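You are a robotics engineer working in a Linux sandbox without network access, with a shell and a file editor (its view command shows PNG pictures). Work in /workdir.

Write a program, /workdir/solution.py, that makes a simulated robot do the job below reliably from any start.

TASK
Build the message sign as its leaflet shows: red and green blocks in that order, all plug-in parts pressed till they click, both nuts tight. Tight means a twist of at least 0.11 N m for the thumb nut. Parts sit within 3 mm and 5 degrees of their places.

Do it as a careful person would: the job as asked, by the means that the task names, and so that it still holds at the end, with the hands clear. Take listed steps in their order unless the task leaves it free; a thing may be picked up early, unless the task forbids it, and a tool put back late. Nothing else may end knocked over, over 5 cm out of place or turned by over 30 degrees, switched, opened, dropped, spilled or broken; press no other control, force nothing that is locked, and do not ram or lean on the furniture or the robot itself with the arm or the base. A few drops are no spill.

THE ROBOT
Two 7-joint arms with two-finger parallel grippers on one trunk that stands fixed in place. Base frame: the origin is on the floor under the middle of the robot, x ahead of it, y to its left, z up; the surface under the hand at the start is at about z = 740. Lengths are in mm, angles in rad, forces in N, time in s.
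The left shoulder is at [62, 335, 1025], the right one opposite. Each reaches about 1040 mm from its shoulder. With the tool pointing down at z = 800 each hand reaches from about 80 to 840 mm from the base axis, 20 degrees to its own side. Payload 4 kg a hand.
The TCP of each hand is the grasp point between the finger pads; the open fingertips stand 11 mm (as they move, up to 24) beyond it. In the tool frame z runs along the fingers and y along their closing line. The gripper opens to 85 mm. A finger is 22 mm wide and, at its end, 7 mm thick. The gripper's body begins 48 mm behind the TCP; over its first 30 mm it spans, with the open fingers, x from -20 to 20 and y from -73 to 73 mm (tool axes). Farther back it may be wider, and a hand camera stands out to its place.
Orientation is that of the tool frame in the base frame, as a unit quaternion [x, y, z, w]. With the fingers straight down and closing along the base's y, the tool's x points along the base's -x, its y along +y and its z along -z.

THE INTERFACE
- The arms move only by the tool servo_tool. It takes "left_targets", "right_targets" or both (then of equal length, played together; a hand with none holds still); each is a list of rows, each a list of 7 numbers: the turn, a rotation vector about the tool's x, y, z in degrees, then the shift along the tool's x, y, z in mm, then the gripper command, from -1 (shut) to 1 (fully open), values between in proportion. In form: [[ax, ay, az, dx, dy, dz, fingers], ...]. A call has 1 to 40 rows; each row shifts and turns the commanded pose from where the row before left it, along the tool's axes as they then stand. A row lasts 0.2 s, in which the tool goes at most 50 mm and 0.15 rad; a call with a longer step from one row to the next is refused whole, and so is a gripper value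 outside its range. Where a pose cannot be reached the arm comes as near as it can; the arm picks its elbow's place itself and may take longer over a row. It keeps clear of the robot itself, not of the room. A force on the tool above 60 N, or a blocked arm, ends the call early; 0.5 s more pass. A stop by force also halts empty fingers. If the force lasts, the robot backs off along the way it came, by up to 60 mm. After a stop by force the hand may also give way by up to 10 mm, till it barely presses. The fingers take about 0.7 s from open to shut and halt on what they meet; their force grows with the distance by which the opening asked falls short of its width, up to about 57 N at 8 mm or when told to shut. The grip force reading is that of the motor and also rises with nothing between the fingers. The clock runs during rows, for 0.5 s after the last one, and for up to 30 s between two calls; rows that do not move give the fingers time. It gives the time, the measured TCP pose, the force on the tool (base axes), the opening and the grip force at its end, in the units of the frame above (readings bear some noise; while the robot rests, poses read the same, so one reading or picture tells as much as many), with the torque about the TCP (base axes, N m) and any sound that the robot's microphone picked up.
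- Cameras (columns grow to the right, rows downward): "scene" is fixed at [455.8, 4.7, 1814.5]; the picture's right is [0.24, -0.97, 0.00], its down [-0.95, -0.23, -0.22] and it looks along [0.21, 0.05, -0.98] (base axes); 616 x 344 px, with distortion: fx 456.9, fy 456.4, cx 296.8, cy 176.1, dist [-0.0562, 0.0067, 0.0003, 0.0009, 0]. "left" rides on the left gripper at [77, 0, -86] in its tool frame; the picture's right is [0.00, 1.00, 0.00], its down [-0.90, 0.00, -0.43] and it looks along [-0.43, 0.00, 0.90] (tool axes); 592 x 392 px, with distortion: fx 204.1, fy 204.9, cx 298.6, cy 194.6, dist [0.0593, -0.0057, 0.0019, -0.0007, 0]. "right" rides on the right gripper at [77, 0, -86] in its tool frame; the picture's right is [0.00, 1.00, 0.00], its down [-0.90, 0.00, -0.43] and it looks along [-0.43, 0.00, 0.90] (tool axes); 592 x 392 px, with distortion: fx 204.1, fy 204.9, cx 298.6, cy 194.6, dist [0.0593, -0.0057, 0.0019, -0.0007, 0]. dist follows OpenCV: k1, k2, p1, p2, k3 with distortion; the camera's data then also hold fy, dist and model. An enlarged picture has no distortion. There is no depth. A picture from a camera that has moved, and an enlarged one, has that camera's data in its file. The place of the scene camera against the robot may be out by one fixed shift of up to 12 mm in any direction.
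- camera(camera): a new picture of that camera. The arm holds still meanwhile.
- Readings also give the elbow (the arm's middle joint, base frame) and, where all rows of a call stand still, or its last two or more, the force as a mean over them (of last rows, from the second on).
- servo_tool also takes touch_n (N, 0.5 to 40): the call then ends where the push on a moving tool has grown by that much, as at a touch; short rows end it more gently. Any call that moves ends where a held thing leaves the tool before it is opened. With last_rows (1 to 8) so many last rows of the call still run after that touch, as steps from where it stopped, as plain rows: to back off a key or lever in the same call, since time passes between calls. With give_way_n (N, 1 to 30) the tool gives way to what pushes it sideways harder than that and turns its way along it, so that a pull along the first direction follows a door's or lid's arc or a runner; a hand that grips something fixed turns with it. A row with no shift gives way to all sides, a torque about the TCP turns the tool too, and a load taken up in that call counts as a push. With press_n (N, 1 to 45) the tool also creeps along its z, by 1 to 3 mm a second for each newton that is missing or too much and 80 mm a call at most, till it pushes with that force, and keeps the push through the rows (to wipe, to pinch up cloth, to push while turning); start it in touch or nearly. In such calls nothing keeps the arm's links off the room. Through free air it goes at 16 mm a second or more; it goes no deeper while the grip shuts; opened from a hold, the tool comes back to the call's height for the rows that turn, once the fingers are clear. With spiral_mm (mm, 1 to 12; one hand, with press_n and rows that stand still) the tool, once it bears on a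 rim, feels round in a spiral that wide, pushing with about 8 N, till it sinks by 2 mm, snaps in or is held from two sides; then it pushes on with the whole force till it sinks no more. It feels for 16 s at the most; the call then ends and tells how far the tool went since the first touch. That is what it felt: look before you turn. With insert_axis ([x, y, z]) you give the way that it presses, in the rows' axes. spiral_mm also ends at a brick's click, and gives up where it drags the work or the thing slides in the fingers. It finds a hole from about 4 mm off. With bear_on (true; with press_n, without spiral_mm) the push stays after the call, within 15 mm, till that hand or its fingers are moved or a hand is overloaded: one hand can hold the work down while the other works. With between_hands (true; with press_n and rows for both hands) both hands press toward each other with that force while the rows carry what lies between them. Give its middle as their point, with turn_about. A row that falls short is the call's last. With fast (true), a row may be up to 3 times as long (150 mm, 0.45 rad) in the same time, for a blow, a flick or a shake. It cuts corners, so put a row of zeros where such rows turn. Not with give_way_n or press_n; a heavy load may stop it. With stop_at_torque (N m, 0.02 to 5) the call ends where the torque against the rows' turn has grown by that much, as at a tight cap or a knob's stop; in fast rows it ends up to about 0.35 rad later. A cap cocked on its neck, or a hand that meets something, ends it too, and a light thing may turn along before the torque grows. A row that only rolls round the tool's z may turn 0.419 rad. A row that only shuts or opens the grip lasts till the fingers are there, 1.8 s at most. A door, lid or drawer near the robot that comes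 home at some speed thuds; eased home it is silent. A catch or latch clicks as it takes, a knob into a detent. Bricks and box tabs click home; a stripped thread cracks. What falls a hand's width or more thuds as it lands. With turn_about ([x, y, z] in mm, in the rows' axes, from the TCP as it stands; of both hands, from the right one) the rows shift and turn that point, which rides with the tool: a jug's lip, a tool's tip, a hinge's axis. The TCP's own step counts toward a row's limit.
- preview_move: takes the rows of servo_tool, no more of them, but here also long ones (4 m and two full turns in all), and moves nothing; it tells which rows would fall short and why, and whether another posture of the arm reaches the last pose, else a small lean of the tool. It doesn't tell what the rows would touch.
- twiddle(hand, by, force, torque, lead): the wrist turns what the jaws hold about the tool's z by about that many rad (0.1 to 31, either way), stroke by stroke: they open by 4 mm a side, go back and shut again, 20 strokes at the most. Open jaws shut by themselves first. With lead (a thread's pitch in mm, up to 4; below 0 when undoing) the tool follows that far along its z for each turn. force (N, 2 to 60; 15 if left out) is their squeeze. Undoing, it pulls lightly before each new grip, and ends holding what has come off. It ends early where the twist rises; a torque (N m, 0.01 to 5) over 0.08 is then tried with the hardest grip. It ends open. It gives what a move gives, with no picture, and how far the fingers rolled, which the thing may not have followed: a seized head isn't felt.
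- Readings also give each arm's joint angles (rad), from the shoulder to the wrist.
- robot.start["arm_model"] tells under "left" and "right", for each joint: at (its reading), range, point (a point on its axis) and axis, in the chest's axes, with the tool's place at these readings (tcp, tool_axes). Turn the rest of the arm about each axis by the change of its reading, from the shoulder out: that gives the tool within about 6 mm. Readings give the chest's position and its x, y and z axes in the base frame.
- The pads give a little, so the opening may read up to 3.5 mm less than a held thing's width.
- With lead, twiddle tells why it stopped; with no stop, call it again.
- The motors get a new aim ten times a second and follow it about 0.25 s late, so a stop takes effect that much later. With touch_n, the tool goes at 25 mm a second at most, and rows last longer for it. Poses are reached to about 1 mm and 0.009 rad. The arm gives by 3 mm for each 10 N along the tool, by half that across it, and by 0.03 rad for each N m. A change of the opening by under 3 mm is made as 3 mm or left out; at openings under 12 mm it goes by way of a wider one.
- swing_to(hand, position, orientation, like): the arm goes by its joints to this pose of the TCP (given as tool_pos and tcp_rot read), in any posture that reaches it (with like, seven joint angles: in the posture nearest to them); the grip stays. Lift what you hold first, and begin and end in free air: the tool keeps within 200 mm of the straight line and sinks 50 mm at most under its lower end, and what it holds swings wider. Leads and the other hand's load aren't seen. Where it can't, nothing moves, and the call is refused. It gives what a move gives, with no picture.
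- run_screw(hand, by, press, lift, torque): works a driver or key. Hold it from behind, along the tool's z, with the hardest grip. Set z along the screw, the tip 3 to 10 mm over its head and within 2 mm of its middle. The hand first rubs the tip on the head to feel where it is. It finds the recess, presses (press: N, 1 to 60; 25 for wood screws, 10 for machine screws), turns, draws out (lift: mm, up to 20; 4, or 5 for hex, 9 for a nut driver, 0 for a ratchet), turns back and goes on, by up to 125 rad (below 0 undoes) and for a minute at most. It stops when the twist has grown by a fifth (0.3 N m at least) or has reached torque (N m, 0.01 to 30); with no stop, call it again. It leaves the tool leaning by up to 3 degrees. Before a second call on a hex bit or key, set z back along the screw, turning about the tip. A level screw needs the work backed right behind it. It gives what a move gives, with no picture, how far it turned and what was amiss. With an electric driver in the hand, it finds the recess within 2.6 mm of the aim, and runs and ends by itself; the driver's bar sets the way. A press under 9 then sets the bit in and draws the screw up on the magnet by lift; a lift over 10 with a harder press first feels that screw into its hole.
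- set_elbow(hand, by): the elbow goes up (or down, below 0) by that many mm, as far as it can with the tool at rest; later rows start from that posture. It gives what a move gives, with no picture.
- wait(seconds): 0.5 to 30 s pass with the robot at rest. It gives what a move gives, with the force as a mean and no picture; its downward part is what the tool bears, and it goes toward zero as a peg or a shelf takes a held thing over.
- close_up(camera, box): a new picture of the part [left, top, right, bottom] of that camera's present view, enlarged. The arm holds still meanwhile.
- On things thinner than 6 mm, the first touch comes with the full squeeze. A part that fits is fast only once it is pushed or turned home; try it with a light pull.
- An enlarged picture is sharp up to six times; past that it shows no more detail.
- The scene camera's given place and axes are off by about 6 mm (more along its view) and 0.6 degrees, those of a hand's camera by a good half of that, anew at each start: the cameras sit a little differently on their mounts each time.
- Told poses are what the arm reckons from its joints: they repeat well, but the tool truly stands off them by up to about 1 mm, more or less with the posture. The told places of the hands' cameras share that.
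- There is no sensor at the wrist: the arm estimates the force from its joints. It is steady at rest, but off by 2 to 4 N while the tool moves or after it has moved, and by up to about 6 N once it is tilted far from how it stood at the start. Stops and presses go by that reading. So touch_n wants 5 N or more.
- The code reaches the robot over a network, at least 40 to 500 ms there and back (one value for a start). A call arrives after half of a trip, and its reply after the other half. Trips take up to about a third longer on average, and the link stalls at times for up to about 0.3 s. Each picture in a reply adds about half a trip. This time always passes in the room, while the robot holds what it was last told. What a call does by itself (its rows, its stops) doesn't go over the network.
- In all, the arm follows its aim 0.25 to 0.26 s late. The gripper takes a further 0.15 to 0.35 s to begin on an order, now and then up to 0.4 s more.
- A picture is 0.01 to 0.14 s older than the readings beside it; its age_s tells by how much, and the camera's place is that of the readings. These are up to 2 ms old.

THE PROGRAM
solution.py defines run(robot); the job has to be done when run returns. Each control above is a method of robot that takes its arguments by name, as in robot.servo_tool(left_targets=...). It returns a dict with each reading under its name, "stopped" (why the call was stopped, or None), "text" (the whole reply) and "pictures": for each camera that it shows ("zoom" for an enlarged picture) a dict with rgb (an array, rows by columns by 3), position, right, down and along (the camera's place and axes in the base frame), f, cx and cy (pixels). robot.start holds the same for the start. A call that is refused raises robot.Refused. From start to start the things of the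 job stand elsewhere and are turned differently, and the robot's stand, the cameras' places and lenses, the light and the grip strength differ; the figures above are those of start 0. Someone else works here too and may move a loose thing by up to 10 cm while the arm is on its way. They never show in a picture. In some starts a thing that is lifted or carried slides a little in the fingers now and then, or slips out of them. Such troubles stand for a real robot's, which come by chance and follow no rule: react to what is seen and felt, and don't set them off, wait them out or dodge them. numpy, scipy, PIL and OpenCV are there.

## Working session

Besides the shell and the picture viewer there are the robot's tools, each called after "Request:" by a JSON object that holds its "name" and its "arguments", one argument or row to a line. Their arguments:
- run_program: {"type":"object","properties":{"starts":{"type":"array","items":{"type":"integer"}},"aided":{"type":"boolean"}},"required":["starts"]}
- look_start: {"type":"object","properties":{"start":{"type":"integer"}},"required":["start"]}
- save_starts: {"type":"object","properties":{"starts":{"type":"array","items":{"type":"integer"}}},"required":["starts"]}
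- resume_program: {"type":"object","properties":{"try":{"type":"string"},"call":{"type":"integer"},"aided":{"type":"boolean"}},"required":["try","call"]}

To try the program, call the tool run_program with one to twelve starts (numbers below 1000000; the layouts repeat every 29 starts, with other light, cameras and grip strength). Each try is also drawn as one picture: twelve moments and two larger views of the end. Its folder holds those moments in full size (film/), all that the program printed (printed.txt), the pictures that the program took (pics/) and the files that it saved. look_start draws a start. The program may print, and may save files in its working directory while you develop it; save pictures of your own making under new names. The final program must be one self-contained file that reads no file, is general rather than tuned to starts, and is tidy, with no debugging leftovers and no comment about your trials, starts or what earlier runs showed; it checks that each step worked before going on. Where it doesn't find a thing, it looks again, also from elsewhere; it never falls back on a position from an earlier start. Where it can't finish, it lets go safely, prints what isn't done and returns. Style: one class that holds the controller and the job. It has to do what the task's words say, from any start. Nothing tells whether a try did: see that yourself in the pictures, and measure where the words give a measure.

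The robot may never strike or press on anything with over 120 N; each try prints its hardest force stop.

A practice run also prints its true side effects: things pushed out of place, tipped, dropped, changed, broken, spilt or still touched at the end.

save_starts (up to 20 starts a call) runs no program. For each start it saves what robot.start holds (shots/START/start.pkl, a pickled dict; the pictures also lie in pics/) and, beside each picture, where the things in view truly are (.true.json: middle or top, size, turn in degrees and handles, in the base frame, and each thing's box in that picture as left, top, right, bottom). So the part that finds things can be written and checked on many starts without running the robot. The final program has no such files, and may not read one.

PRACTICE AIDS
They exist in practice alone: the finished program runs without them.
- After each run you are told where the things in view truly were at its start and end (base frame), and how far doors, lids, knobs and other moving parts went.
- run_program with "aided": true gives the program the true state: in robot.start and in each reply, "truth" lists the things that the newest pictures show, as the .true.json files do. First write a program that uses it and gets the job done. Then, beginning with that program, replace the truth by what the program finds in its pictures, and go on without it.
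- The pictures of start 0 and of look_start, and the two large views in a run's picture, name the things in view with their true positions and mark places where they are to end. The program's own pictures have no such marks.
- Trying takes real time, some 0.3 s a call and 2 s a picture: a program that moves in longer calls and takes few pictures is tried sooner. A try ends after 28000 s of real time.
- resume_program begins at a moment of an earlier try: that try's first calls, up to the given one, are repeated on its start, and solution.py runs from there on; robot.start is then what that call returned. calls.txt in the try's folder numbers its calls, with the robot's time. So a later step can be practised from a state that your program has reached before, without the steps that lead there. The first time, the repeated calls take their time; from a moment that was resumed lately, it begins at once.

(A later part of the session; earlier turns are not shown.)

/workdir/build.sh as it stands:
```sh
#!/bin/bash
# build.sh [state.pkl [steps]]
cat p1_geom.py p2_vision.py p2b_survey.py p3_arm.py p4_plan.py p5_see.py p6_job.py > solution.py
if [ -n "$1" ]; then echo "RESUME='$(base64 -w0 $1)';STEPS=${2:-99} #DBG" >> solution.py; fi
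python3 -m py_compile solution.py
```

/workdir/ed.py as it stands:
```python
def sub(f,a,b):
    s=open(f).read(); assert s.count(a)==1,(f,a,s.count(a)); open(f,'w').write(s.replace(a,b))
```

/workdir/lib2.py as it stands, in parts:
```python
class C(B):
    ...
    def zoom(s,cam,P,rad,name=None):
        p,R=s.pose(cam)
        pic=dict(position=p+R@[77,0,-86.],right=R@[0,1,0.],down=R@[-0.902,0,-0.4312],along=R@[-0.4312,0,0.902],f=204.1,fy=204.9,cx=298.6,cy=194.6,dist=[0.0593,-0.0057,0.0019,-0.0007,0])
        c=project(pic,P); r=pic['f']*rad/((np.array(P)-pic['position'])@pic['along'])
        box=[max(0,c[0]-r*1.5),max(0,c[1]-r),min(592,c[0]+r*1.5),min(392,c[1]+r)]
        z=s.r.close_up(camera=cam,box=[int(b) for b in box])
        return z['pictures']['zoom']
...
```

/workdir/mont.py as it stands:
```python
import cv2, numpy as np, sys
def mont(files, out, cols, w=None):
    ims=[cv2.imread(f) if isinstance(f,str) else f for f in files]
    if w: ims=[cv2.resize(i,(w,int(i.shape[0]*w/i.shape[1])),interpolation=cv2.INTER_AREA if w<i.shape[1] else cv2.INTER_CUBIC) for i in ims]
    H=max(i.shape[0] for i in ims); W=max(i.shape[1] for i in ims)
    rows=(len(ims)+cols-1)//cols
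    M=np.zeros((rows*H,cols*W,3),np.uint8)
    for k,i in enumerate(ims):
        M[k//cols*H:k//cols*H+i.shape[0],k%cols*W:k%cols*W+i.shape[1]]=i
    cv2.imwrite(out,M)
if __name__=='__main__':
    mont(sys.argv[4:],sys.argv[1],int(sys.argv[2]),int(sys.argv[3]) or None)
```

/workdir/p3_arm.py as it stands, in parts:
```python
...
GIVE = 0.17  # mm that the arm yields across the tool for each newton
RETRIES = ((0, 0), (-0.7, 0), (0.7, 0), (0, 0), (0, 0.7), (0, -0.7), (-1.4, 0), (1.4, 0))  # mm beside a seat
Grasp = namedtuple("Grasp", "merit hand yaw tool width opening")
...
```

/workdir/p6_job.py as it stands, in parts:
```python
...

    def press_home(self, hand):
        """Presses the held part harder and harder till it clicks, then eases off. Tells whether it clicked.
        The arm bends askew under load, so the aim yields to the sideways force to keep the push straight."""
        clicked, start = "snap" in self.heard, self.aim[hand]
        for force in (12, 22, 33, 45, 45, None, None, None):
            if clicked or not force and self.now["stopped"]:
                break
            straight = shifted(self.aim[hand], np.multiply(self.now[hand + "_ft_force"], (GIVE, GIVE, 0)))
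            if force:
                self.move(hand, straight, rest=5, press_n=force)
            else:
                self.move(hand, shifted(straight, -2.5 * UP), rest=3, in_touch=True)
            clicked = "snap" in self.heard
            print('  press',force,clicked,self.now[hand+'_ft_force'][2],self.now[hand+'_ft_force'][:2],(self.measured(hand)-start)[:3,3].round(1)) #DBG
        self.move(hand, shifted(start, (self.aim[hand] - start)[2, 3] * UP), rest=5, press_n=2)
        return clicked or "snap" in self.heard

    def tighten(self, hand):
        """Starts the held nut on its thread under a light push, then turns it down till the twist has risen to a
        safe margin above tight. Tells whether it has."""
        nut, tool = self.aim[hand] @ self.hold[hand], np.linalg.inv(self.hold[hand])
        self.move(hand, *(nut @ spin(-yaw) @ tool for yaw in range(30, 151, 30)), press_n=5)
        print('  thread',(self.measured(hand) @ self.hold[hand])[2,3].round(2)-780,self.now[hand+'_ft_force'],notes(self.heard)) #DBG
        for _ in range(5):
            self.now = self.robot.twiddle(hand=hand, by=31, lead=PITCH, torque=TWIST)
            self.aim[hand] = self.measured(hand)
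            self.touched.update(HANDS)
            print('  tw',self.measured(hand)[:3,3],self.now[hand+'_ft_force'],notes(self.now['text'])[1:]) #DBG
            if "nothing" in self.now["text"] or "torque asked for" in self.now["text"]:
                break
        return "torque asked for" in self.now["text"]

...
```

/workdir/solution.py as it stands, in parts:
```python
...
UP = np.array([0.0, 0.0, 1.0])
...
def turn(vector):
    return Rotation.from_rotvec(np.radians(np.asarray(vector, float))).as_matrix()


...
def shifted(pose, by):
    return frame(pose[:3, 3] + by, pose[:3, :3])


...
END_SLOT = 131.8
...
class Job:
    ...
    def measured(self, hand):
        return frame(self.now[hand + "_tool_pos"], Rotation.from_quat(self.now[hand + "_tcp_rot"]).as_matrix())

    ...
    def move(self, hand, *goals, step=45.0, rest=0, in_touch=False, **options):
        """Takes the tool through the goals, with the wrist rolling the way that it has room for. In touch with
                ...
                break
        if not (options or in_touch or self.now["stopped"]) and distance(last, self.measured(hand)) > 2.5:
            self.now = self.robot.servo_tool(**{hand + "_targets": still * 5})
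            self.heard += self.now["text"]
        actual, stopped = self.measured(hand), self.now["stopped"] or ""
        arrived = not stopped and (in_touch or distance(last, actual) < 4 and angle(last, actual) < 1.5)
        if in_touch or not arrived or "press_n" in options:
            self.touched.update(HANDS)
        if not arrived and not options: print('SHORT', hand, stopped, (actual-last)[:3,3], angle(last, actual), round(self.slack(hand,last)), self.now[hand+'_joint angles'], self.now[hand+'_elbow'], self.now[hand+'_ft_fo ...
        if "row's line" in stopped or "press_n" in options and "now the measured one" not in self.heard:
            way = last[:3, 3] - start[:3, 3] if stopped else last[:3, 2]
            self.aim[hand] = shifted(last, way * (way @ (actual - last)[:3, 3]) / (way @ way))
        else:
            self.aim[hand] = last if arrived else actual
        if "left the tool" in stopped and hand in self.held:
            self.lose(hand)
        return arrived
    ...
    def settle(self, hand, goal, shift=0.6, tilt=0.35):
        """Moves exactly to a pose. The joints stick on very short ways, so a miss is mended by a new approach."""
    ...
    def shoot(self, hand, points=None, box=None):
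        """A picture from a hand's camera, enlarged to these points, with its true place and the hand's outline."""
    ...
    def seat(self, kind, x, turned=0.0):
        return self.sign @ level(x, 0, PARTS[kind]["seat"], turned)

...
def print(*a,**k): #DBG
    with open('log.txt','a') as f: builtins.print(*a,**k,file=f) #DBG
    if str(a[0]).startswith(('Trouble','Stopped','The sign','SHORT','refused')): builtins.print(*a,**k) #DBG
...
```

```bash
cd /workdir && grep -E "PROBE|taken|sign|TR" $(ls -d runs/* | tail -1)/log.txt | cut -c1-170
```

```text
  taken 0.73 [ 0.06 -0.   -0.  ] [ 0.01 -0.05  0.09]
  sign 0.99 [644.2   21.36 739.89] 82.79 [0.11 0.28 0.26]
PROBE above [ 0.61  0.19 11.11] [0.5, -0.5, -3.8] [0.08 0.14 0.02] False []
PROBE 6 [0.17 0.09 6.11] [1.1, -0.5, -2.1] [-0.1   0.18  0.09] False []
PROBE 5.5 [0.17 0.09 6.11] [1.2, -0.4, -2.2] [-0.1   0.19  0.1 ] False []
PROBE 5 [0.22 0.04 5.71] [0.8, -0.4, -1.0] [-0.09  0.19  0.09] False []
PROBE 4.5 [ 0.15 -0.17  5.61] [0.7, -0.3, -0.6] [-0.11  0.18  0.1 ] False []
PROBE 4 [ 0.15 -0.17  5.61] [0.6, -0.6, -0.4] [-0.08  0.19  0.1 ] False []
PROBE 3.5 [ 0.24 -0.16  5.11] [0.2, -0.7, 0.7] [-0.08  0.17  0.08] False []
PROBE 3 [ 0.24 -0.16  5.11] [0.4, -0.8, 0.7] [-0.07  0.18  0.1 ] False []
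PROBE 2.5 [ 0.13 -0.07  4.91] [0.0, -0.8, 1.2] [-0.1   0.18  0.1 ] False []
PROBE 2 [ 0.23 -0.06  4.41] [-0.3, -0.7, 2.3] [-0.11  0.15  0.06] False []
   TR driver board None None {'centre': [644.0, 21.0, 756.0], 'yaw': -97.0, 'tilt': 0, 'foot_top_z': [752.0, 760.0]}
   TR controller card None None {'centre': [628.0, -109.0, 766.0], 'yaw': 83.0, 'tilt': 0, 'foot_top_z': [759.0, 774.0]}
PROBE open [0.22 0.04 4.51] [0.5, -0.3, -2.6] [-0.1   0.12  0.05] False []
   TR driver board None None {'centre': [644.0, 21.0, 756.0], 'yaw': -97.0, 'tilt': 0, 'foot_top_z': [752.0, 760.0]}
   TR controller card None None {'centre': [628.0, -108.0, 766.0], 'yaw': 83.0, 'tilt': 7, 'foot_top_z': [758.0, 775.0]}
PROBE 6 [ 0.58 -0.42  1.71] [-3.1, -1.7, 6.6] [-0.17  0.16  0.1 ] False []
PROBE 10 [ 0.59 -0.52  1.51] [-4.1, -2.4, 9.9] [-0.15  0.24  0.14] False []
PROBE 14 [ 0.6  -0.61  1.41] [-5.4, -3.1, 14.2] [-0.15  0.32  0.13] False []
PROBE 18 [ 0.56 -0.77  1.31] [-5.8, -3.2, 18.4] [-0.16  0.34  0.14] False []
PROBE 22 [ 0.62 -0.82  1.21] [-6.9, -3.9, 21.7] [-0.12  0.41  0.13] False []
PROBE 26 [ 0.72 -0.81  0.91] [-8.3, -4.6, 26.1] [-0.15  0.5   0.12] False []
PROBE 30 [ 0.73 -0.91  0.81] [-9.5, -5.3, 29.4] [-0.11  0.53  0.12] False []
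PROBE 35 [ 0.75 -0.76  0.81] [-12.8, -6.6, 35.6] [-0.17  0.67  0.15] False []
PROBE 40 [ 0.29 -2.71 -3.29] [-8.9, -7.9, 33.4] [-0.03  0.61  0.04] True ['heard: snap']
   TR driver board None None {'centre': [644.0, 21.0, 756.0], 'yaw': -97.0, 'tilt': 0, 'foot_top_z': [752.0, 760.0]}
   TR controller card None None {'centre': [628.0, -110.0, 762.0], 'yaw': 83.0, 'tilt': 0, 'foot_top_z': [755.0, 769.0]}
```

```bash
cd /workdir && cat > tmp/exp_probe.py <<'EOF'
def _feel(self, hand, home):
    kind='card'; x=-END_SLOT; hold=self.hold[hand]
    def rep(tag): print('PROBE', tag, (np.linalg.inv(self.seat(kind, x)) @ self.measured(hand) @ hold)[:3,3].round(2), self.now[hand+'_ft_force'], 'snap' in self.heard)
    for d in [(1.0,0),(-1.0,0),(.5,0),(-.5,0),(1.5,0),(-1.5,0),(0,.7),(0,-.7),(0,1.4),(0,-1.4)]:
        h=shifted(home, self.sign[:3,:3]@(*d,0))
        self.move(hand, shifted(h, 25*UP)); self.settle(hand, shifted(h, 11*UP), 0.3)
        self.move(hand, shifted(h, 2.5*UP), step=3, rest=4, in_touch=True); rep(d)
        self.move(hand, shifted(h, 9*UP), step=3, rest=3, in_touch=True); rep('     up')
    self.shoot(hand)
    raise SystemExit
Job.feel_in = _feel
_run=run
def run(robot):
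    try: _run(robot)
    except SystemExit: pass
EOF
./build.sh runs/057_start130/state_282.pkl 1 && cat tmp/exp_probe.py >> solution.py
```

```text
(no output)
```

Request:
{"name": "resume_program", "arguments": {
  "try": "057_start130",
  "call": 282
}}

```text
start 130: the program ran to its end; ended at 586 s after 111 calls; force stops 0; side effects: sign card is still touched; picture: runs/060_start130/film.png
truly, at the start (base frame, mm): sign back plate middle [644.0, 21.0, 764.0], turned -97.0 degrees; driver board middle [532.0, 202.0, 758.0], turned -93.0 degrees; sign surround middle [535.0, -175.0, 752.0], turned -92.0 degrees; sign window middle [796.0, 247.0, 755.0], turned -89.0 degrees; sign bezel middle [782.0, -139.0, 756.0], turned -96.0 degrees; green dot matrix block middle [690.0, 347.0, 747.0], turned -60.0 degrees; red dot matrix block middle [617.0, 252.0, 747.0], turned 18.0 degrees; red dot matrix block middle [611.0, -327.0, 747.0], turned 162.0 degrees; green dot matrix block middle [631.0, -198.0, 747.0], turned -53.0 degrees; red dot matrix block middle [607.0, 357.0, 747.0], turned 55.0 degrees; red dot matrix block middle [699.0, 254.0, 747.0], turned -105.0 degrees; controller card middle [473.0, -266.0, 747.0], turned -10.0 degrees; buzzer middle [470.0, -214.0, 748.0], turned -76.0 degrees; thumb nut middle [624.0, -386.0, 747.0], turned -179.0 degrees; thumb nut middle [524.0, -412.0, 747.0], turned 86.0 degrees; parts rest middle [532.0, 202.0, 747.0], turned -93.0 degrees
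truly, at the end (base frame, mm): sign back plate middle [645.0, 20.0, 764.0], turned -97.0 degrees; driver board middle [645.0, 21.0, 760.0], turned -97.0 degrees; sign surround middle [535.0, -175.0, 752.0], turned -92.0 degrees; sign window middle [796.0, 247.0, 755.0], turned -89.0 degrees; sign bezel middle [782.0, -139.0, 756.0], turned -96.0 degrees; green dot matrix block middle [658.0, 117.0, 765.0], turned -97.0 degrees; red dot matrix block middle [653.0, 79.0, 765.0], turned -97.0 degrees; red dot matrix block middle [638.0, -37.0, 768.0], turned -97.0 degrees; green dot matrix block middle [643.0, 2.0, 767.0], turned 83.0 degrees; red dot matrix block middle [633.0, -75.0, 768.0], turned -97.0 degrees; red dot matrix block middle [648.0, 40.0, 766.0], turned 83.0 degrees; controller card middle [629.0, -110.0, 771.0], turned 83.0 degrees; buzzer middle [663.0, 152.0, 764.0], turned -112.0 degrees; thumb nut middle [624.0, -386.0, 747.0], turned -179.0 degrees; parts rest middle [782.0, -139.0, 747.0], turned -96.0 degrees; buzzer holder middle [690.0, -270.0, 745.0], turned -90.0 degrees
```

```bash
cd /workdir && grep -E "PROBE|taken|sign|TR" $(ls -d runs/* | tail -1)/log.txt | cut -c1-170
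```

```text
  taken 0.79 [ 0.06 -0.    0.  ] [ 0.01 -0.06  0.08]
  sign 0.99 [644.2   21.39 739.86] 82.79 [0.11 0.28 0.26]
PROBE (1.0, 0) [ 0.86 -0.02  4.29] [-0.5, -0.6, 0.8] False
PROBE      up [ 1.38 -0.05  9.09] [-0.4, -0.9, -4.7] False
PROBE (-1.0, 0) [-0.35 -0.42  4.89] [-0.4, -1.7, 3.5] False
PROBE      up [-0.55 -0.    8.39] [0.7, -0.8, -3.4] False
PROBE (0.5, 0) [0.25 0.01 4.39] [-1.8, -0.3, 1.8] False
PROBE      up [0.24 0.11 8.29] [0.4, 0.7, -4.8] False
PROBE (-0.5, 0) [-0.3  -0.02  4.79] [1.3, -2.6, 2.2] False
PROBE      up [-0.14 -0.06  8.39] [1.9, -1.7, -5.3] False
PROBE (1.5, 0) [ 1.98 -0.19  4.49] [0.2, -1.4, 2.0] False
PROBE      up [1.49 0.2  8.99] [1.0, -0.8, -2.9] False
PROBE (-1.5, 0) [-1.32 -0.31  4.79] [-0.3, -0.7, 3.1] False
PROBE      up [-1.29  0.3   8.59] [-0.1, 0.1, -5.0] False
PROBE (0, 0.7) [ 0.36 -0.07  4.19] [0.6, 0.6, 4.2] False
PROBE      up [0.29 0.98 8.99] [0.9, 0.3, -1.6] False
PROBE (0, -0.7) [-0.07 -0.2   3.99] [-0.5, -1.2, 1.3] False
PROBE      up [ 0.32 -0.42  7.89] [-1.6, -0.5, -4.3] False
PROBE (0, 1.4) [-0.19  1.14  3.99] [0.1, -1.9, 2.5] False
PROBE      up [-0.21  1.34  8.59] [1.0, -1.2, -3.3] False
PROBE (0, -1.4) [-0.46 -1.59  3.09] [1.1, -2.7, -1.0] False
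PROBE      up [ 0.03 -0.99  8.79] [0.2, -1.0, -7.5] False
```

```bash
cd /workdir && python3 -c "
import glob
from mont import mont
a=sorted(glob.glob('runs/059_start130/pics/*zoom.png')); b=sorted(glob.glob('runs/060_start130/pics/*zoom.png'))
from PIL import Image
ims=[Image.open(f).crop((200,150,400,300)).resize((640,480),Image.BICUBIC) for f in a[-3:]+b[-1:]]
m=Image.new('RGB',(1280,960))
for i,im in enumerate(ims): m.paste(im,(i%2*640,i//2*480))
m.save('tmp/m.png')"
```

```text
(no output)
```

View /workdir/tmp/m.png

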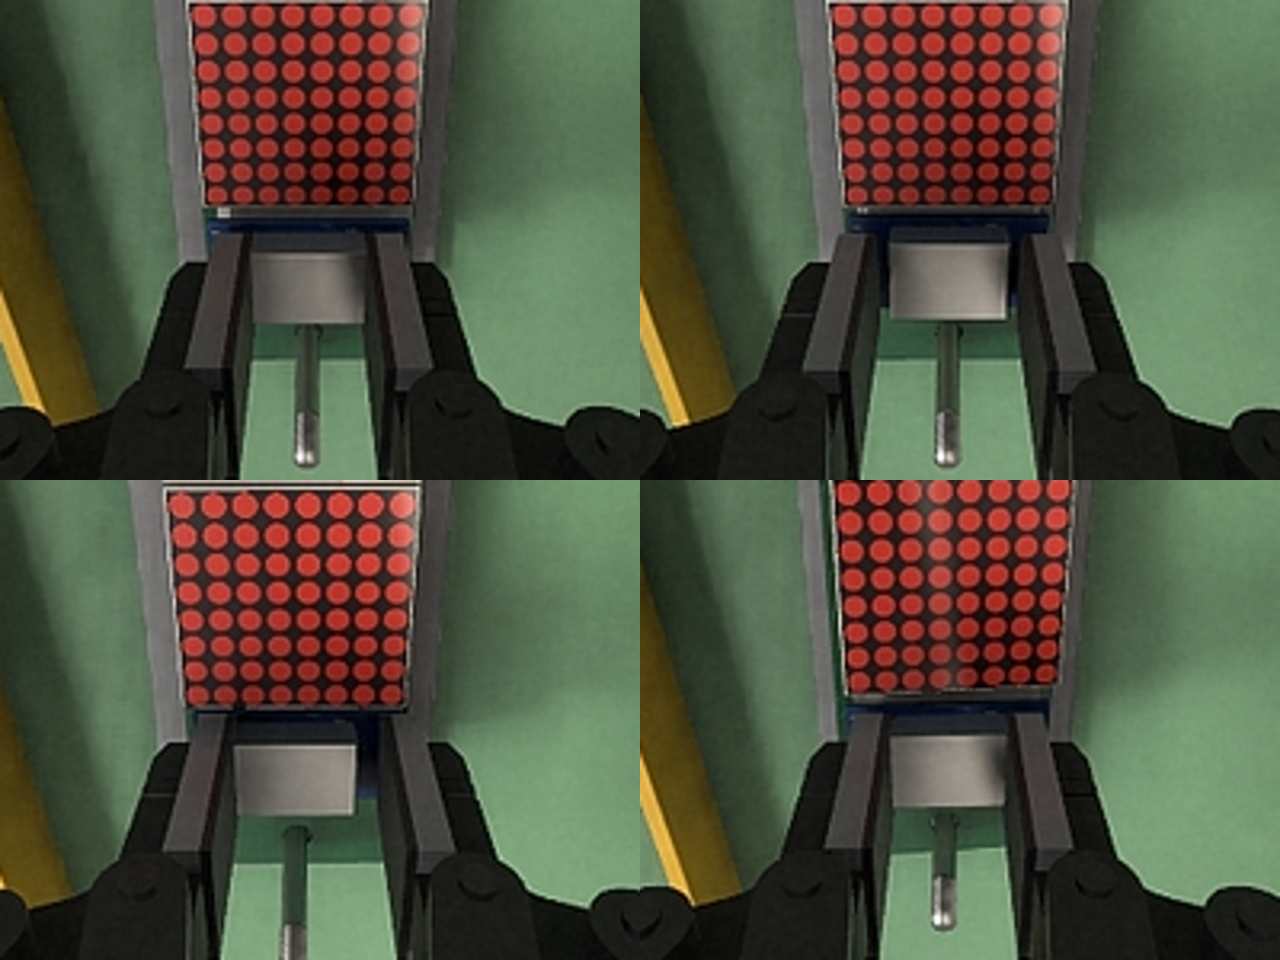

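```bash
cd /workdir && cat > tmp/e3.py <<'EOF'
from ed import sub
import re
s=open('p6_job.py').read()
a=s.index('    def press_home'); b=s.index('    def tighten')
s=s[:a]+'''    def press_home(self, hand):
        """Presses the held part harder and harder till it clicks, then eases off. Tells whether it clicked.
        The arm bends askew under load, so the aim yields to the sideways force; a part that sticks is swayed."""
        clicked, start = "snap" in self.heard, self.aim[hand]
        ring = [turn((0, 0, bearing))[:, 0] for bearing in range(0, 361, 45)]
        for force, sway in PRESSES:
            if clicked or not force and self.now["stopped"]:
                break
            straight = shifted(self.aim[hand], np.multiply(self.now[hand + "_ft_force"], (GIVE, GIVE, 0)))
            if force:
                self.move(hand, *(shifted(straight, sway * way) for way in ring if sway), straight, rest=5, press_n=force)
            else:
                self.move(hand, shifted(straight, -2.5 * UP), rest=3, in_touch=True)
            clicked = "snap" in self.heard
            print('  press',force,sway,clicked,self.now[hand+'_ft_force'][2],self.now[hand+'_ft_force'][:2],(self.measured(hand)-start)[:3,3].round(1)) #DBG
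        self.move(hand, shifted(start, (self.aim[hand] - start)[2, 3] * UP), rest=5, press_n=2)
        return clicked or "snap" in self.heard

'''+s[b:]
open('p6_job.py','w').write(s)
sub('p3_arm.py','''RETRIES =''','''PRESSES = ((12, 0), (22, 0), (33, 0), (33, 1.2), (45, 0), (45, 2), (45, 3), (0, 0), (0, 0), (0, 0))  # N, mm of sway
RETRIES =''')
EOF
./px tmp/e3.py
cat > tmp/mk.sh <<'EOF'
#!/bin/bash
# mk.sh state dx dy
cd /workdir; ./build.sh $1 1; echo "RETRIES=(($2,$3),)" >> solution.py
echo "Job.look_again=lambda self: (_ for _ in ()).throw(SystemExit)
_run=run
def run(robot):
    try: _run(robot)
    except SystemExit: pass" >> solution.py
EOF
chmod +x tmp/mk.sh; tmp/mk.sh runs/057_start130/state_282.pkl -0.8 0
```

```text
(no output)
```

Request:
{"name": "resume_program", "arguments": {
  "try": "057_start130",
  "call": 282
}}

```text
start 130: the program ran to its end; ended at 510 s after 32 calls; force stops 0; side effects: none; picture: runs/061_start130/film.png
truly, at the start (base frame, mm): sign back plate middle [644.0, 21.0, 764.0], turned -97.0 degrees; driver board middle [532.0, 202.0, 758.0], turned -93.0 degrees; sign surround middle [535.0, -175.0, 752.0], turned -92.0 degrees; sign window middle [796.0, 247.0, 755.0], turned -89.0 degrees; sign bezel middle [782.0, -139.0, 756.0], turned -96.0 degrees; green dot matrix block middle [690.0, 347.0, 747.0], turned -60.0 degrees; red dot matrix block middle [617.0, 252.0, 747.0], turned 18.0 degrees; red dot matrix block middle [611.0, -327.0, 747.0], turned 162.0 degrees; green dot matrix block middle [631.0, -198.0, 747.0], turned -53.0 degrees; red dot matrix block middle [607.0, 357.0, 747.0], turned 55.0 degrees; red dot matrix block middle [699.0, 254.0, 747.0], turned -105.0 degrees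; controller card middle [473.0, -266.0, 747.0], turned -10.0 degrees; buzzer middle [470.0, -214.0, 748.0], turned -76.0 degrees; thumb nut middle [624.0, -386.0, 747.0], turned -179.0 degrees; thumb nut middle [524.0, -412.0, 747.0], turned 86.0 degrees; parts rest middle [532.0, 202.0, 747.0], turned -93.0 degrees
truly, at the end (base frame, mm): sign back plate middle [644.0, 21.0, 764.0], turned -97.0 degrees; driver board middle [644.0, 21.0, 756.0], turned -97.0 degrees; sign surround middle [535.0, -175.0, 752.0], turned -92.0 degrees; sign window middle [796.0, 247.0, 755.0], turned -89.0 degrees; sign bezel middle [782.0, -139.0, 756.0], turned -96.0 degrees; green dot matrix block middle [656.0, 117.0, 762.0], turned -97.0 degrees; red dot matrix block middle [651.0, 78.0, 762.0], turned -97.0 degrees; red dot matrix block middle [636.0, -37.0, 762.0], turned -97.0 degrees; green dot matrix block middle [641.0, 1.0, 762.0], turned 83.0 degrees; red dot matrix block middle [631.0, -76.0, 762.0], turned -97.0 degrees; red dot matrix block middle [646.0, 40.0, 762.0], turned 83.0 degrees; controller card middle [627.0, -110.0, 762.0], turned 83.0 degrees; buzzer middle [660.0, 152.0, 762.0], turned -112.0 degrees; thumb nut middle [624.0, -386.0, 747.0], turned -179.0 degrees; thumb nut middle [524.0, -412.0, 747.0], turned 86.0 degrees; power lead middle [619.0, -525.0, 743.0]
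The sign is built.
```

```bash
cd /workdir && grep -E "lower|press|taken|sign" $(ls -d runs/* | tail -1)/log.txt | cut -c1-170; tmp/mk.sh runs/057_start130/state_282.pkl 0.8 0
```

```text
  taken 0.74 [ 0.08 -0.   -0.  ] [-0.02 -0.04 -0.12]
  sign 0.99 [644.16  21.17 739.9 ] 82.77 [0.11 0.28 0.26]
lower card right [0.42 0.56 4.37] True False 
  press 12 0 False 12.3 [-3.3, -3.0] [ 0.5  0.8 -1.2]
  press 22 0 False 23.0 [-7.3, -5.3] [ 0.5  0.6 -1.5]
  press 33 0 True 31.9 [-6.3, -5.2] [ 0.5  0.2 -5.4]
The sign is built.
```

Request:
{"name": "resume_program", "arguments": {
  "try": "057_start130",
  "call": 282
}}

```text
start 130: the program ran to its end; ended at 526 s after 34 calls; force stops 0; side effects: none; picture: runs/062_start130/film.png
truly, at the start (base frame, mm): sign back plate middle [644.0, 21.0, 764.0], turned -97.0 degrees; driver board middle [532.0, 202.0, 758.0], turned -93.0 degrees; sign surround middle [535.0, -175.0, 752.0], turned -92.0 degrees; sign window middle [796.0, 247.0, 755.0], turned -89.0 degrees; sign bezel middle [782.0, -139.0, 756.0], turned -96.0 degrees; green dot matrix block middle [690.0, 347.0, 747.0], turned -60.0 degrees; red dot matrix block middle [617.0, 252.0, 747.0], turned 18.0 degrees; red dot matrix block middle [611.0, -327.0, 747.0], turned 162.0 degrees; green dot matrix block middle [631.0, -198.0, 747.0], turned -53.0 degrees; red dot matrix block middle [607.0, 357.0, 747.0], turned 55.0 degrees; red dot matrix block middle [699.0, 254.0, 747.0], turned -105.0 degrees; controller card middle [473.0, -266.0, 747.0], turned -10.0 degrees; buzzer middle [470.0, -214.0, 748.0], turned -76.0 degrees; thumb nut middle [624.0, -386.0, 747.0], turned -179.0 degrees; thumb nut middle [524.0,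 -412.0, 747.0], turned 86.0 degrees; parts rest middle [532.0, 202.0, 747.0], turned -93.0 degrees
truly, at the end (base frame, mm): sign back plate middle [642.0, 20.0, 764.0], turned -98.0 degrees; driver board middle [643.0, 20.0, 756.0], turned -98.0 degrees; sign surround middle [535.0, -175.0, 752.0], turned -92.0 degrees; sign window middle [796.0, 247.0, 755.0], turned -89.0 degrees; sign bezel middle [782.0, -139.0, 756.0], turned -96.0 degrees; green dot matrix block middle [656.0, 116.0, 762.0], turned -98.0 degrees; red dot matrix block middle [650.0, 78.0, 762.0], turned -98.0 degrees; red dot matrix block middle [635.0, -37.0, 762.0], turned -98.0 degrees; green dot matrix block middle [640.0, 1.0, 762.0], turned 82.0 degrees; red dot matrix block middle [630.0, -76.0, 762.0], turned -98.0 degrees; red dot matrix block middle [645.0, 39.0, 762.0], turned 82.0 degrees; controller card middle [625.0, -110.0, 762.0], turned 82.0 degrees; buzzer middle [660.0, 151.0, 762.0], turned -112.0 degrees; thumb nut middle [624.0, -386.0, 747.0], turned -179.0 degrees; thumb nut middle [524.0, -412.0, 747.0], turned 86.0 degrees; power lead middle [619.0, -525.0, 743.0]
The sign is built.
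```

```bash
cd /workdir && grep -E "lower|press|taken|sign" $(ls -d runs/* | tail -1)/log.txt | cut -c1-170
```

```text
  taken 0.74 [0.47 0.   0.  ] [-0.   -0.09 -0.01]
  sign 0.99 [644.1   21.19 739.91] 82.79 [0.11 0.29 0.26]
lower card right [0.07 0.06 7.16] True False 
lower card right [-1.93 -0.94  5.16] True False stopped in row 3 (right hand): it sank and bears again, or is held from two sides; the commanded pose is now the measured 
  press 12 0 False 11.1 [-4.5, -2.8] [ 0.   0.1 -0.1]
  press 22 0 True 21.9 [-6.2, -3.8] [-0.1 -0.1 -2.8]
The sign is built.
```

```bash
cd /workdir && tmp/mk.sh runs/057_start122/state_317.pkl 0 0
```

```text
(no output)
```

Request:
{"name": "resume_program", "arguments": {
  "try": "057_start122",
  "call": 317
}}

```text
start 122: the program ran to its end; ended at 584 s after 31 calls; force stops 0; side effects: sign card is still touched; picture: runs/063_start122/film.png
truly, at the start (base frame, mm): sign back plate middle [538.0, -100.0, 764.0], turned -85.0 degrees; driver board middle [423.0, 68.0, 758.0], turned -81.0 degrees; sign surround middle [394.0, -294.0, 752.0], turned -97.0 degrees; sign window middle [748.0, 109.0, 755.0], turned -94.0 degrees; sign bezel middle [678.0, -285.0, 756.0], turned -88.0 degrees; green dot matrix block middle [521.0, 174.0, 747.0], turned -32.0 degrees; red dot matrix block middle [560.0, 288.0, 747.0], turned -139.0 degrees; red dot matrix block middle [570.0, -424.0, 747.0], turned -108.0 degrees; green dot matrix block middle [497.0, -402.0, 747.0], turned 121.0 degrees; red dot matrix block middle [658.0, 92.0, 747.0], turned 11.0 degrees; red dot matrix block middle [413.0, 323.0, 747.0], turned -49.0 degrees; controller card middle [658.0, -59.0, 747.0], turned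 -145.0 degrees; buzzer middle [610.0, -277.0, 748.0], turned -124.0 degrees; thumb nut middle [599.0, -486.0, 747.0], turned -8.0 degrees; thumb nut middle [408.0, -507.0, 747.0], turned -18.0 degrees; parts rest middle [423.0, 68.0, 747.0], turned -81.0 degrees
truly, at the end (base frame, mm): sign back plate middle [535.0, -99.0, 764.0], turned -85.0 degrees; driver board middle [536.0, -99.0, 763.0], turned -85.0 degrees; sign surround middle [394.0, -294.0, 752.0], turned -97.0 degrees; sign window middle [748.0, 109.0, 755.0], turned -94.0 degrees; sign bezel middle [678.0, -285.0, 756.0], turned -88.0 degrees; green dot matrix block middle [527.0, -2.0, 764.0], turned -85.0 degrees; red dot matrix block middle [534.0, -79.0, 768.0], turned 95.0 degrees; red dot matrix block middle [540.0, -156.0, 773.0], turned -85.0 degrees; green dot matrix block middle [537.0, -118.0, 770.0], turned -85.0 degrees; red dot matrix block middle [531.0, -40.0, 766.0], turned -85.0 degrees; red dot matrix block middle [544.0, -195.0, 775.0], turned -85.0 degrees; controller card middle [547.0, -229.0, 780.0], turned -85.0 degrees; buzzer middle [524.0, 33.0, 763.0], turned -29.0 degrees; thumb nut middle [408.0, -507.0, 747.0], turned -18.0 degrees; parts rest middle [678.0, -285.0, 747.0], turned -88.0 degrees; buzzer holder middle [590.0, -370.0, 745.0], turned -90.0 degrees
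Trouble: the controller card does not go in.
```

```bash
cd /workdir && grep -E "lower|press|taken|sign" $(ls -d runs/* | tail -1)/log.txt | cut -c1-170; tmp/mk.sh runs/057_start128/state_345.pkl 0 0
```

```text
  taken 0.66 [-1.42  0.   -0.01] [-0.02  0.07 -0.12]
  sign 1.0 [535.07 -99.04 739.89] 94.72 [0.11 0.29 0.26]
lower card right [-0.31  0.26  4.58] True False 
  press 12 0 False 12.1 [-3.9, 1.0] [-0.2  0.4 -0.3]
  press 22 0 False 21.5 [-5.1, -0.3] [-0.2  0.5 -0.4]
  press 33 0 False 31.9 [-7.1, -1.8] [-0.3  0.4 -0.5]
  press 33 1.2 False 32.9 [-5.5, -1.2] [ 0.   0.2 -0.9]
  press 45 0 False 44.0 [-7.8, -3.1] [-0.1 -0.4 -2. ]
  press 45 2 False 45.2 [-6.1, -2.6] [-0.1 -0.6 -2.2]
  press 45 3 False 44.9 [-4.6, -3.1] [-0.1 -0.7 -2.4]
  press 0 0 False 48.3 [-5.1, -2.4] [-0.1 -0.8 -2.5]
  press 0 0 False 53.6 [-5.3, -3.2] [-0.2 -0.8 -2.5]
  press 0 0 False 56.3 [-4.3, -2.7] [ 0.  -0.8 -2.7]
```

Request:
{"name": "resume_program", "arguments": {
  "try": "057_start128",
  "call": 345
}}

```text
start 128: the program ran to its end; ended at 727 s after 57 calls; force stops 0; side effects: sign card is still touched; picture: runs/064_start128/film.png
truly, at the start (base frame, mm): sign back plate middle [665.0, 76.0, 764.0], turned -98.0 degrees; driver board middle [526.0, 247.0, 758.0], turned -99.0 degrees; sign surround middle [510.0, -128.0, 752.0], turned -84.0 degrees; sign window middle [828.0, 267.0, 755.0], turned -87.0 degrees; sign bezel middle [776.0, -105.0, 756.0], turned -88.0 degrees; green dot matrix block middle [731.0, 448.0, 747.0], turned 7.0 degrees; red dot matrix block middle [633.0, 291.0, 747.0], turned -110.0 degrees; red dot matrix block middle [659.0, -145.0, 747.0], turned 102.0 degrees; green dot matrix block middle [657.0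, -355.0, 747.0], turned 25.0 degrees; red dot matrix block middle [711.0, 295.0, 747.0], turned 138.0 degrees; red dot matrix block middle [636.0, 398.0, 747.0], turned 114.0 degrees; controller card middle [817.0, -316.0, 747.0], turned 11.0 degrees; buzzer middle [584.0, -195.0, 748.0], turned 45.0 degrees; thumb nut middle [565.0, -391.0, 747.0], turned -3.0 degrees; thumb nut middle [644.0, -222.0, 747.0], turned 52.0 degrees; parts rest middle [526.0, 247.0, 747.0], turned -99.0 degrees
truly, at the end (base frame, mm): sign back plate middle [664.0, 76.0, 764.0], turned -98.0 degrees; driver board middle [664.0, 77.0, 764.0], turned -98.0 degrees; sign surround middle [510.0, -128.0, 752.0], turned -84.0 degrees; sign window middle [828.0, 267.0, 755.0], turned -87.0 degrees; sign bezel middle [776.0, -105.0, 756.0], turned -88.0 degrees; green dot matrix block middle [677.0, 173.0, 765.0], turned -98.0 degrees; red dot matrix block middle [667.0, 96.0, 769.0], turned 82.0 degrees; red dot matrix block middle [656.0, 20.0, 773.0], turned 82.0 degrees; green dot matrix block middle [661.0, 58.0, 771.0], turned -98.0 degrees; red dot matrix block middle [672.0, 135.0, 767.0], turned 82.0 degrees; red dot matrix block middle [651.0, -19.0, 775.0], turned 82.0 degrees; controller card middle [646.0, -53.0, 781.0], turned 82.0 degrees; buzzer middle [682.0, 208.0, 763.0], turned -23.0 degrees; thumb nut middle [644.0, -222.0, 747.0], turned 52.0 degrees; parts rest middle [776.0, -105.0, 747.0], turned -88.0 degrees; buzzer holder middle [690.0, -220.0, 745.0], turned -90.0 degrees
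SHORT right stopped in row 4 (right hand): the arm was blocked; the commanded pose is now the measured one [9.86 3.55 7.38] 1.940103344143883 93 [0.241, 1.077, -0.473, 1.018, 0.454, 1.108, 0.75] [420.2, -248.0, 1227.0] [-2.0, -0.1, 1.7] ['stops so far: 1', 'stopped in row 4 (right hand): the arm was blocked; the commanded pose is now the measured one']
Trouble: the controller card does not go in.
```

```bash
cd /workdir && grep -E "lower|press|taken|sign" $(ls -d runs/* | tail -1)/log.txt | cut -c1-170
```

```text
  taken 0.83 [-1.23  0.08 -0.02] [0.   0.14 0.28]
  taken 0.74 [-1.22 -0.    0.01] [-0.02 -0.12 -0.2 ]
  sign 0.99 [664.49  75.29 739.81] 81.88 [0.1  0.29 0.26]
lower card right [0.03 0.62 4.12] True False 
  press 12 0 False 11.4 [-4.3, -1.1] [ 0.4  0.6 -0.2]
  press 22 0 False 21.8 [-5.8, -2.1] [ 0.4  0.5 -0.3]
  press 33 0 False 33.0 [-9.8, -5.1] [ 0.4  0.5 -0.5]
  press 33 1.2 False 33.0 [-7.7, -2.9] [ 0.2  0.4 -0.8]
  press 45 0 False 45.1 [-10.7, -5.6] [ 0.1  0.  -1.8]
  press 45 2 False 45.2 [-6.7, -3.4] [-0.1 -0.1 -2. ]
  press 45 3 False 44.4 [-5.0, -3.2] [-0.2 -0.3 -2.3]
  press 0 0 False 48.4 [-6.0, -3.0] [-0.2 -0.4 -2.2]
  press 0 0 False 50.7 [-5.4, -3.4] [-0.2 -0.4 -2.3]
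  press 0 0 False 1.7 [-2.0, -0.1] [-0.4 -1.4 -2.4]
```

```bash
cd /workdir && cat > tmp/tk.py <<'EOF'
import glob,re,numpy as np
num=lambda s:[float(x) for x in re.findall(r'-?\d+\.?\d*',s)]
for f in sorted(glob.glob('runs/057*/log.txt')+glob.glob('runs/053*/log.txt')):
    L=open(f).read().split('\n'); out={'left':[], 'right':[]}; cal={}; sp={'left':[], 'right':[]}
    for i,l in enumerate(L):
        if l.startswith('calib') and 'few' not in l: cal[l.split()[1]]=num(l)
        if l.startswith('pick') and L[i+1].startswith('  taken'):
            k,h,m,lean=l.split()[1:5]
            if k in('red','green','card','buzzer','nut') and lean=='0': out[h].append(f"{k[0]}{num(L[i+1])[1]:+.1f}")
        if l.startswith('lower') and l.split()[1] in('red','green'): sp[l.split()[2]].append(round(num(l)[2],1))
    for h in out: print(f[5:17],h[0],np.round(cal[h][1:7],1),cal[h][-2:],' '.join(out[h]),sp[h])
EOF
python3 tmp/tk.py
```

```text
053_start103 l [ 0.6  1.   1.3  0.3 -0.   0.2] [0.28, 0.14] g+0.5 r+0.7 r+0.5 r+0.3 [5.5, 5.4, 5.7, 1.6, 1.8, 1.6]
053_start103 r [-2.5 -0.4  7.8 -0.   0.1  0.3] [0.26, 0.11] g-0.2 r-0.7 r+0.5 b-0.9 c-0.5 n-0.6 n-0.6 [1.2, 1.3, 1.4]
053_start112 l [0.5 3.6 3.9 0.  0.  0.2] [0.28, 0.15] g+0.8 r+1.0 r+0.5 r+0.5 b+0.3 [1.1, 1.2, 0.9]
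053_start112 r [-4.9 -0.1 -5.1 -0.5  0.3  0.2] [0.35, 0.11] g+0.3 r+0.6 r+1.2 [1.1, 1.3, 1.6]
053_start114 l [ 1.8 -0.4  2.2  0.3 -0.1 -0.2] [0.41, 0.14] g-0.2 r+0.4 r+0.4 g+0.6 r+0.5 r+0.4 b+0.1 n+0.3 [1.2, 0.8, 0.8, 0.8, 1.1, 1.1]
053_start114 r [-0.4 -0.   7.1  0.4  0.4  0. ] [0.37, 0.16] b+0.6 c+1.2 n+0.5 n+0.3 []
053_start117 l [ 1.4  1.9 -0.7 -0.2 -0.  -0. ] [0.15, 0.05] g-0.1 r-0.0 g-0.6 r-0.4 r-0.7 r-0.4 b-0.7 n-0.6 [1.2, 1.1, 3.5, 0.9, 3.5, 1.3, 1.2]
053_start117 r [-2.6  1.1  0.1  0.2  0.   0.2] [1.1, 0.31] r+0.3 c+0.7 n+0.5 n+0.2 [1.1]
057_start119 l [ 0.1  2.9 -1.9 -0.2 -0.2  0.2] [0.47, 0.17] g+0.6 r+0.8 r+1.0 r+1.2 b+0.6 n+0.4 [0.9, 1.0]
057_start119 r [-2.9 -1.6  2.   0.3 -0.4 -0.2] [0.32, 0.12] r+0.3 g-0.0 r+0.1 r+0.5 c+0.5 n-0.2 n+0.4 [1.2, 0.9, 1.2, 1.1]
057_start120 l [-1.  -1.2  1.4 -0.  -0.2 -0.3] [0.48, 0.21] g+0.6 r+0.2 r+0.5 r+0.5 [1.0]
057_start120 r [-1.7  1.9 -2.2  0.1  0.2 -0.2] [0.41, 0.13] r+0.9 r+0.7 g+0.6 g+0.3 g+0.7 r+1.0 r+0.6 r+1.1 b+0.5 c+0.8 n+0.7 n+0.8 [1.0, 1.1, 0.9, 1.1, 1.1]
057_start121 l [-0.6 -1.8 -3.2  0.2  0.4 -0.1] [0.39, 0.16] g+1.0 r+0.8 r+0.5 r+0.4 b+0.3 n+0.3 [0.7, 0.5, 0.8, 8.6, 0.6]
057_start121 r [ 0.5  3.3  3.6  0.1  0.  -0.3] [0.32, 0.15] g+0.1 r-0.0 b+0.7 c+0.8 n+0.8 [0.9, 0.8]
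057_start122 l [-0.9  2.7 -2.1  0.1  0.2  0.2] [0.4, 0.1] g-1.1 r-1.4 r-1.1 r-1.2 [3.8, -0.3, 0.8, 3.7, 1.0]
057_start122 r [-3.5 -2.2  0.2 -0.2 -0.5  0.2] [0.46, 0.19] g-0.7 r-1.6 r-1.6 b-1.4 c-1.4 c-1.3 c-1.5 c-1.5 c-1.4 [1.1, 8.5, 1.0, 1.0]
057_start123 l [ 0.2  3.6 -6.8  0.   0.2  0.1] [0.25, 0.1] g+0.2 g-0.8 r-1.1 r-0.5 r-0.7 b-0.4 n-0.9 [1.1, 3.5, 1.0, 0.9, 1.1]
057_start123 r [ 0.7 -0.6 -3.3  0.1 -0.3  0.1] [0.44, 0.17] g-0.2 r-1.0 b-1.8 c-0.9 n-1.2 n-1.3 [0.8, 8.9, 0.6]
057_start124 l [ 1.3  2.2 -8.   0.3  0.1  0.8] [0.27, 0.12] g+0.1 r-0.1 r-0.1 r-0.2 [1.3, 1.4, 1.1]
057_start124 r [ 1.1  1.4 -1.7 -0.   0.1  0.1] [0.36, 0.12] g-0.9 r-0.4 r-0.4 b-1.2 c-0.7 n-1.2 n-0.7 [1.1, 1.1, 1.1]
057_start125 l [ 0.9 -0.4  2.1 -0.1  0.4 -0.3] [0.9, 0.26] g+0.5 [0.6]
057_start125 r [ 5.   1.5  0.8 -0.3  0.3  0. ] [0.32, 0.13] g+1.6 g+1.6 g+0.9 g+0.8 g+1.1 g+1.3 [-0.4, -0.4, -0.3, 3.6, 3.5, 3.3, -0.4, -0.4, -0.4, -0.5, -0.4, -0.6, -0.2, -0.1, -0.6, -0.2]
057_start126 l [-1.7  2.1  4.9  0.   0.1  0.1] [0.16, 0.07] g-0.4 r-0.8 r-1.3 r-0.9 b-0.8 n-0.9 [0.8, 3.3, 0.7]
057_start126 r [ 2.2 -0.4  0.5 -0.2 -0.5  0.1] [0.73, 0.3] r-0.2 g+0.0 r-0.1 r-0.5 c+0.1 n-1.1 n-0.3 [1.1, 1.0, 1.0, 1.2]
057_start127 l [ 3.1  2.2  4.5  0.3  0.4 -0. ] [0.23, 0.13] g-0.1 r+0.5 r+0.1 [0.8, 0.9]
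057_start127 r [-2.8 -1.8 -0.5 -0.2  0.6 -0.2] [0.48, 0.2] r+0.0 g-0.2 r+0.3 r-0.3 b-0.4 c-0.3 n-0.1 n-0.2 [0.7, 0.6, 0.9, 0.4]
057_start128 l [-0.4 -1.4 -0.7  0.6  0.1  0.2] [0.36, 0.13] g+0.5 r-0.2 r+0.7 g+0.2 r+0.2 b+0.2 [1.0, 1.2, 3.6, 1.2, 0.9, 0.9]
057_start128 r [ 4.5 -0.3 -1.2 -0.2 -0.2 -0.3] [0.41, 0.14] g-1.1 r-0.2 b-1.4 c-1.2 c-1.3 c-1.1 c-1.5 c-1.4 c-1.4 [1.0]
057_start129 l [-1.1  1.7  0.4  0.1  0.4 -0.1] [0.73, 0.31] g-0.2 r-0.1 r-0.3 [1.0, 0.7, 0.8]
057_start129 r [-0.1  0.4 -9.7 -0.3  0.2  0.3] [0.49, 0.19] r-0.5 r+0.6 g+0.1 b-0.5 c+0.9 n+0.1 n+0.4 [0.8, 8.1, 0.9, 8.3, 0.8]
057_start130 l [ 2.8 -2.5 -3.  -0.2 -0.  -0.2] [0.29, 0.12] g-0.2 r-0.6 r-0.7 r-0.6 b-0.2 [1.0, 0.8, 0.9, 1.0]
057_start130 r [-0.2 -2.   0.4  0.   0.4 -0.1] [0.21, 0.1] g+0.6 r+0.2 c+0.1 [8.2, 1.4, 8.8, 0.8]
```

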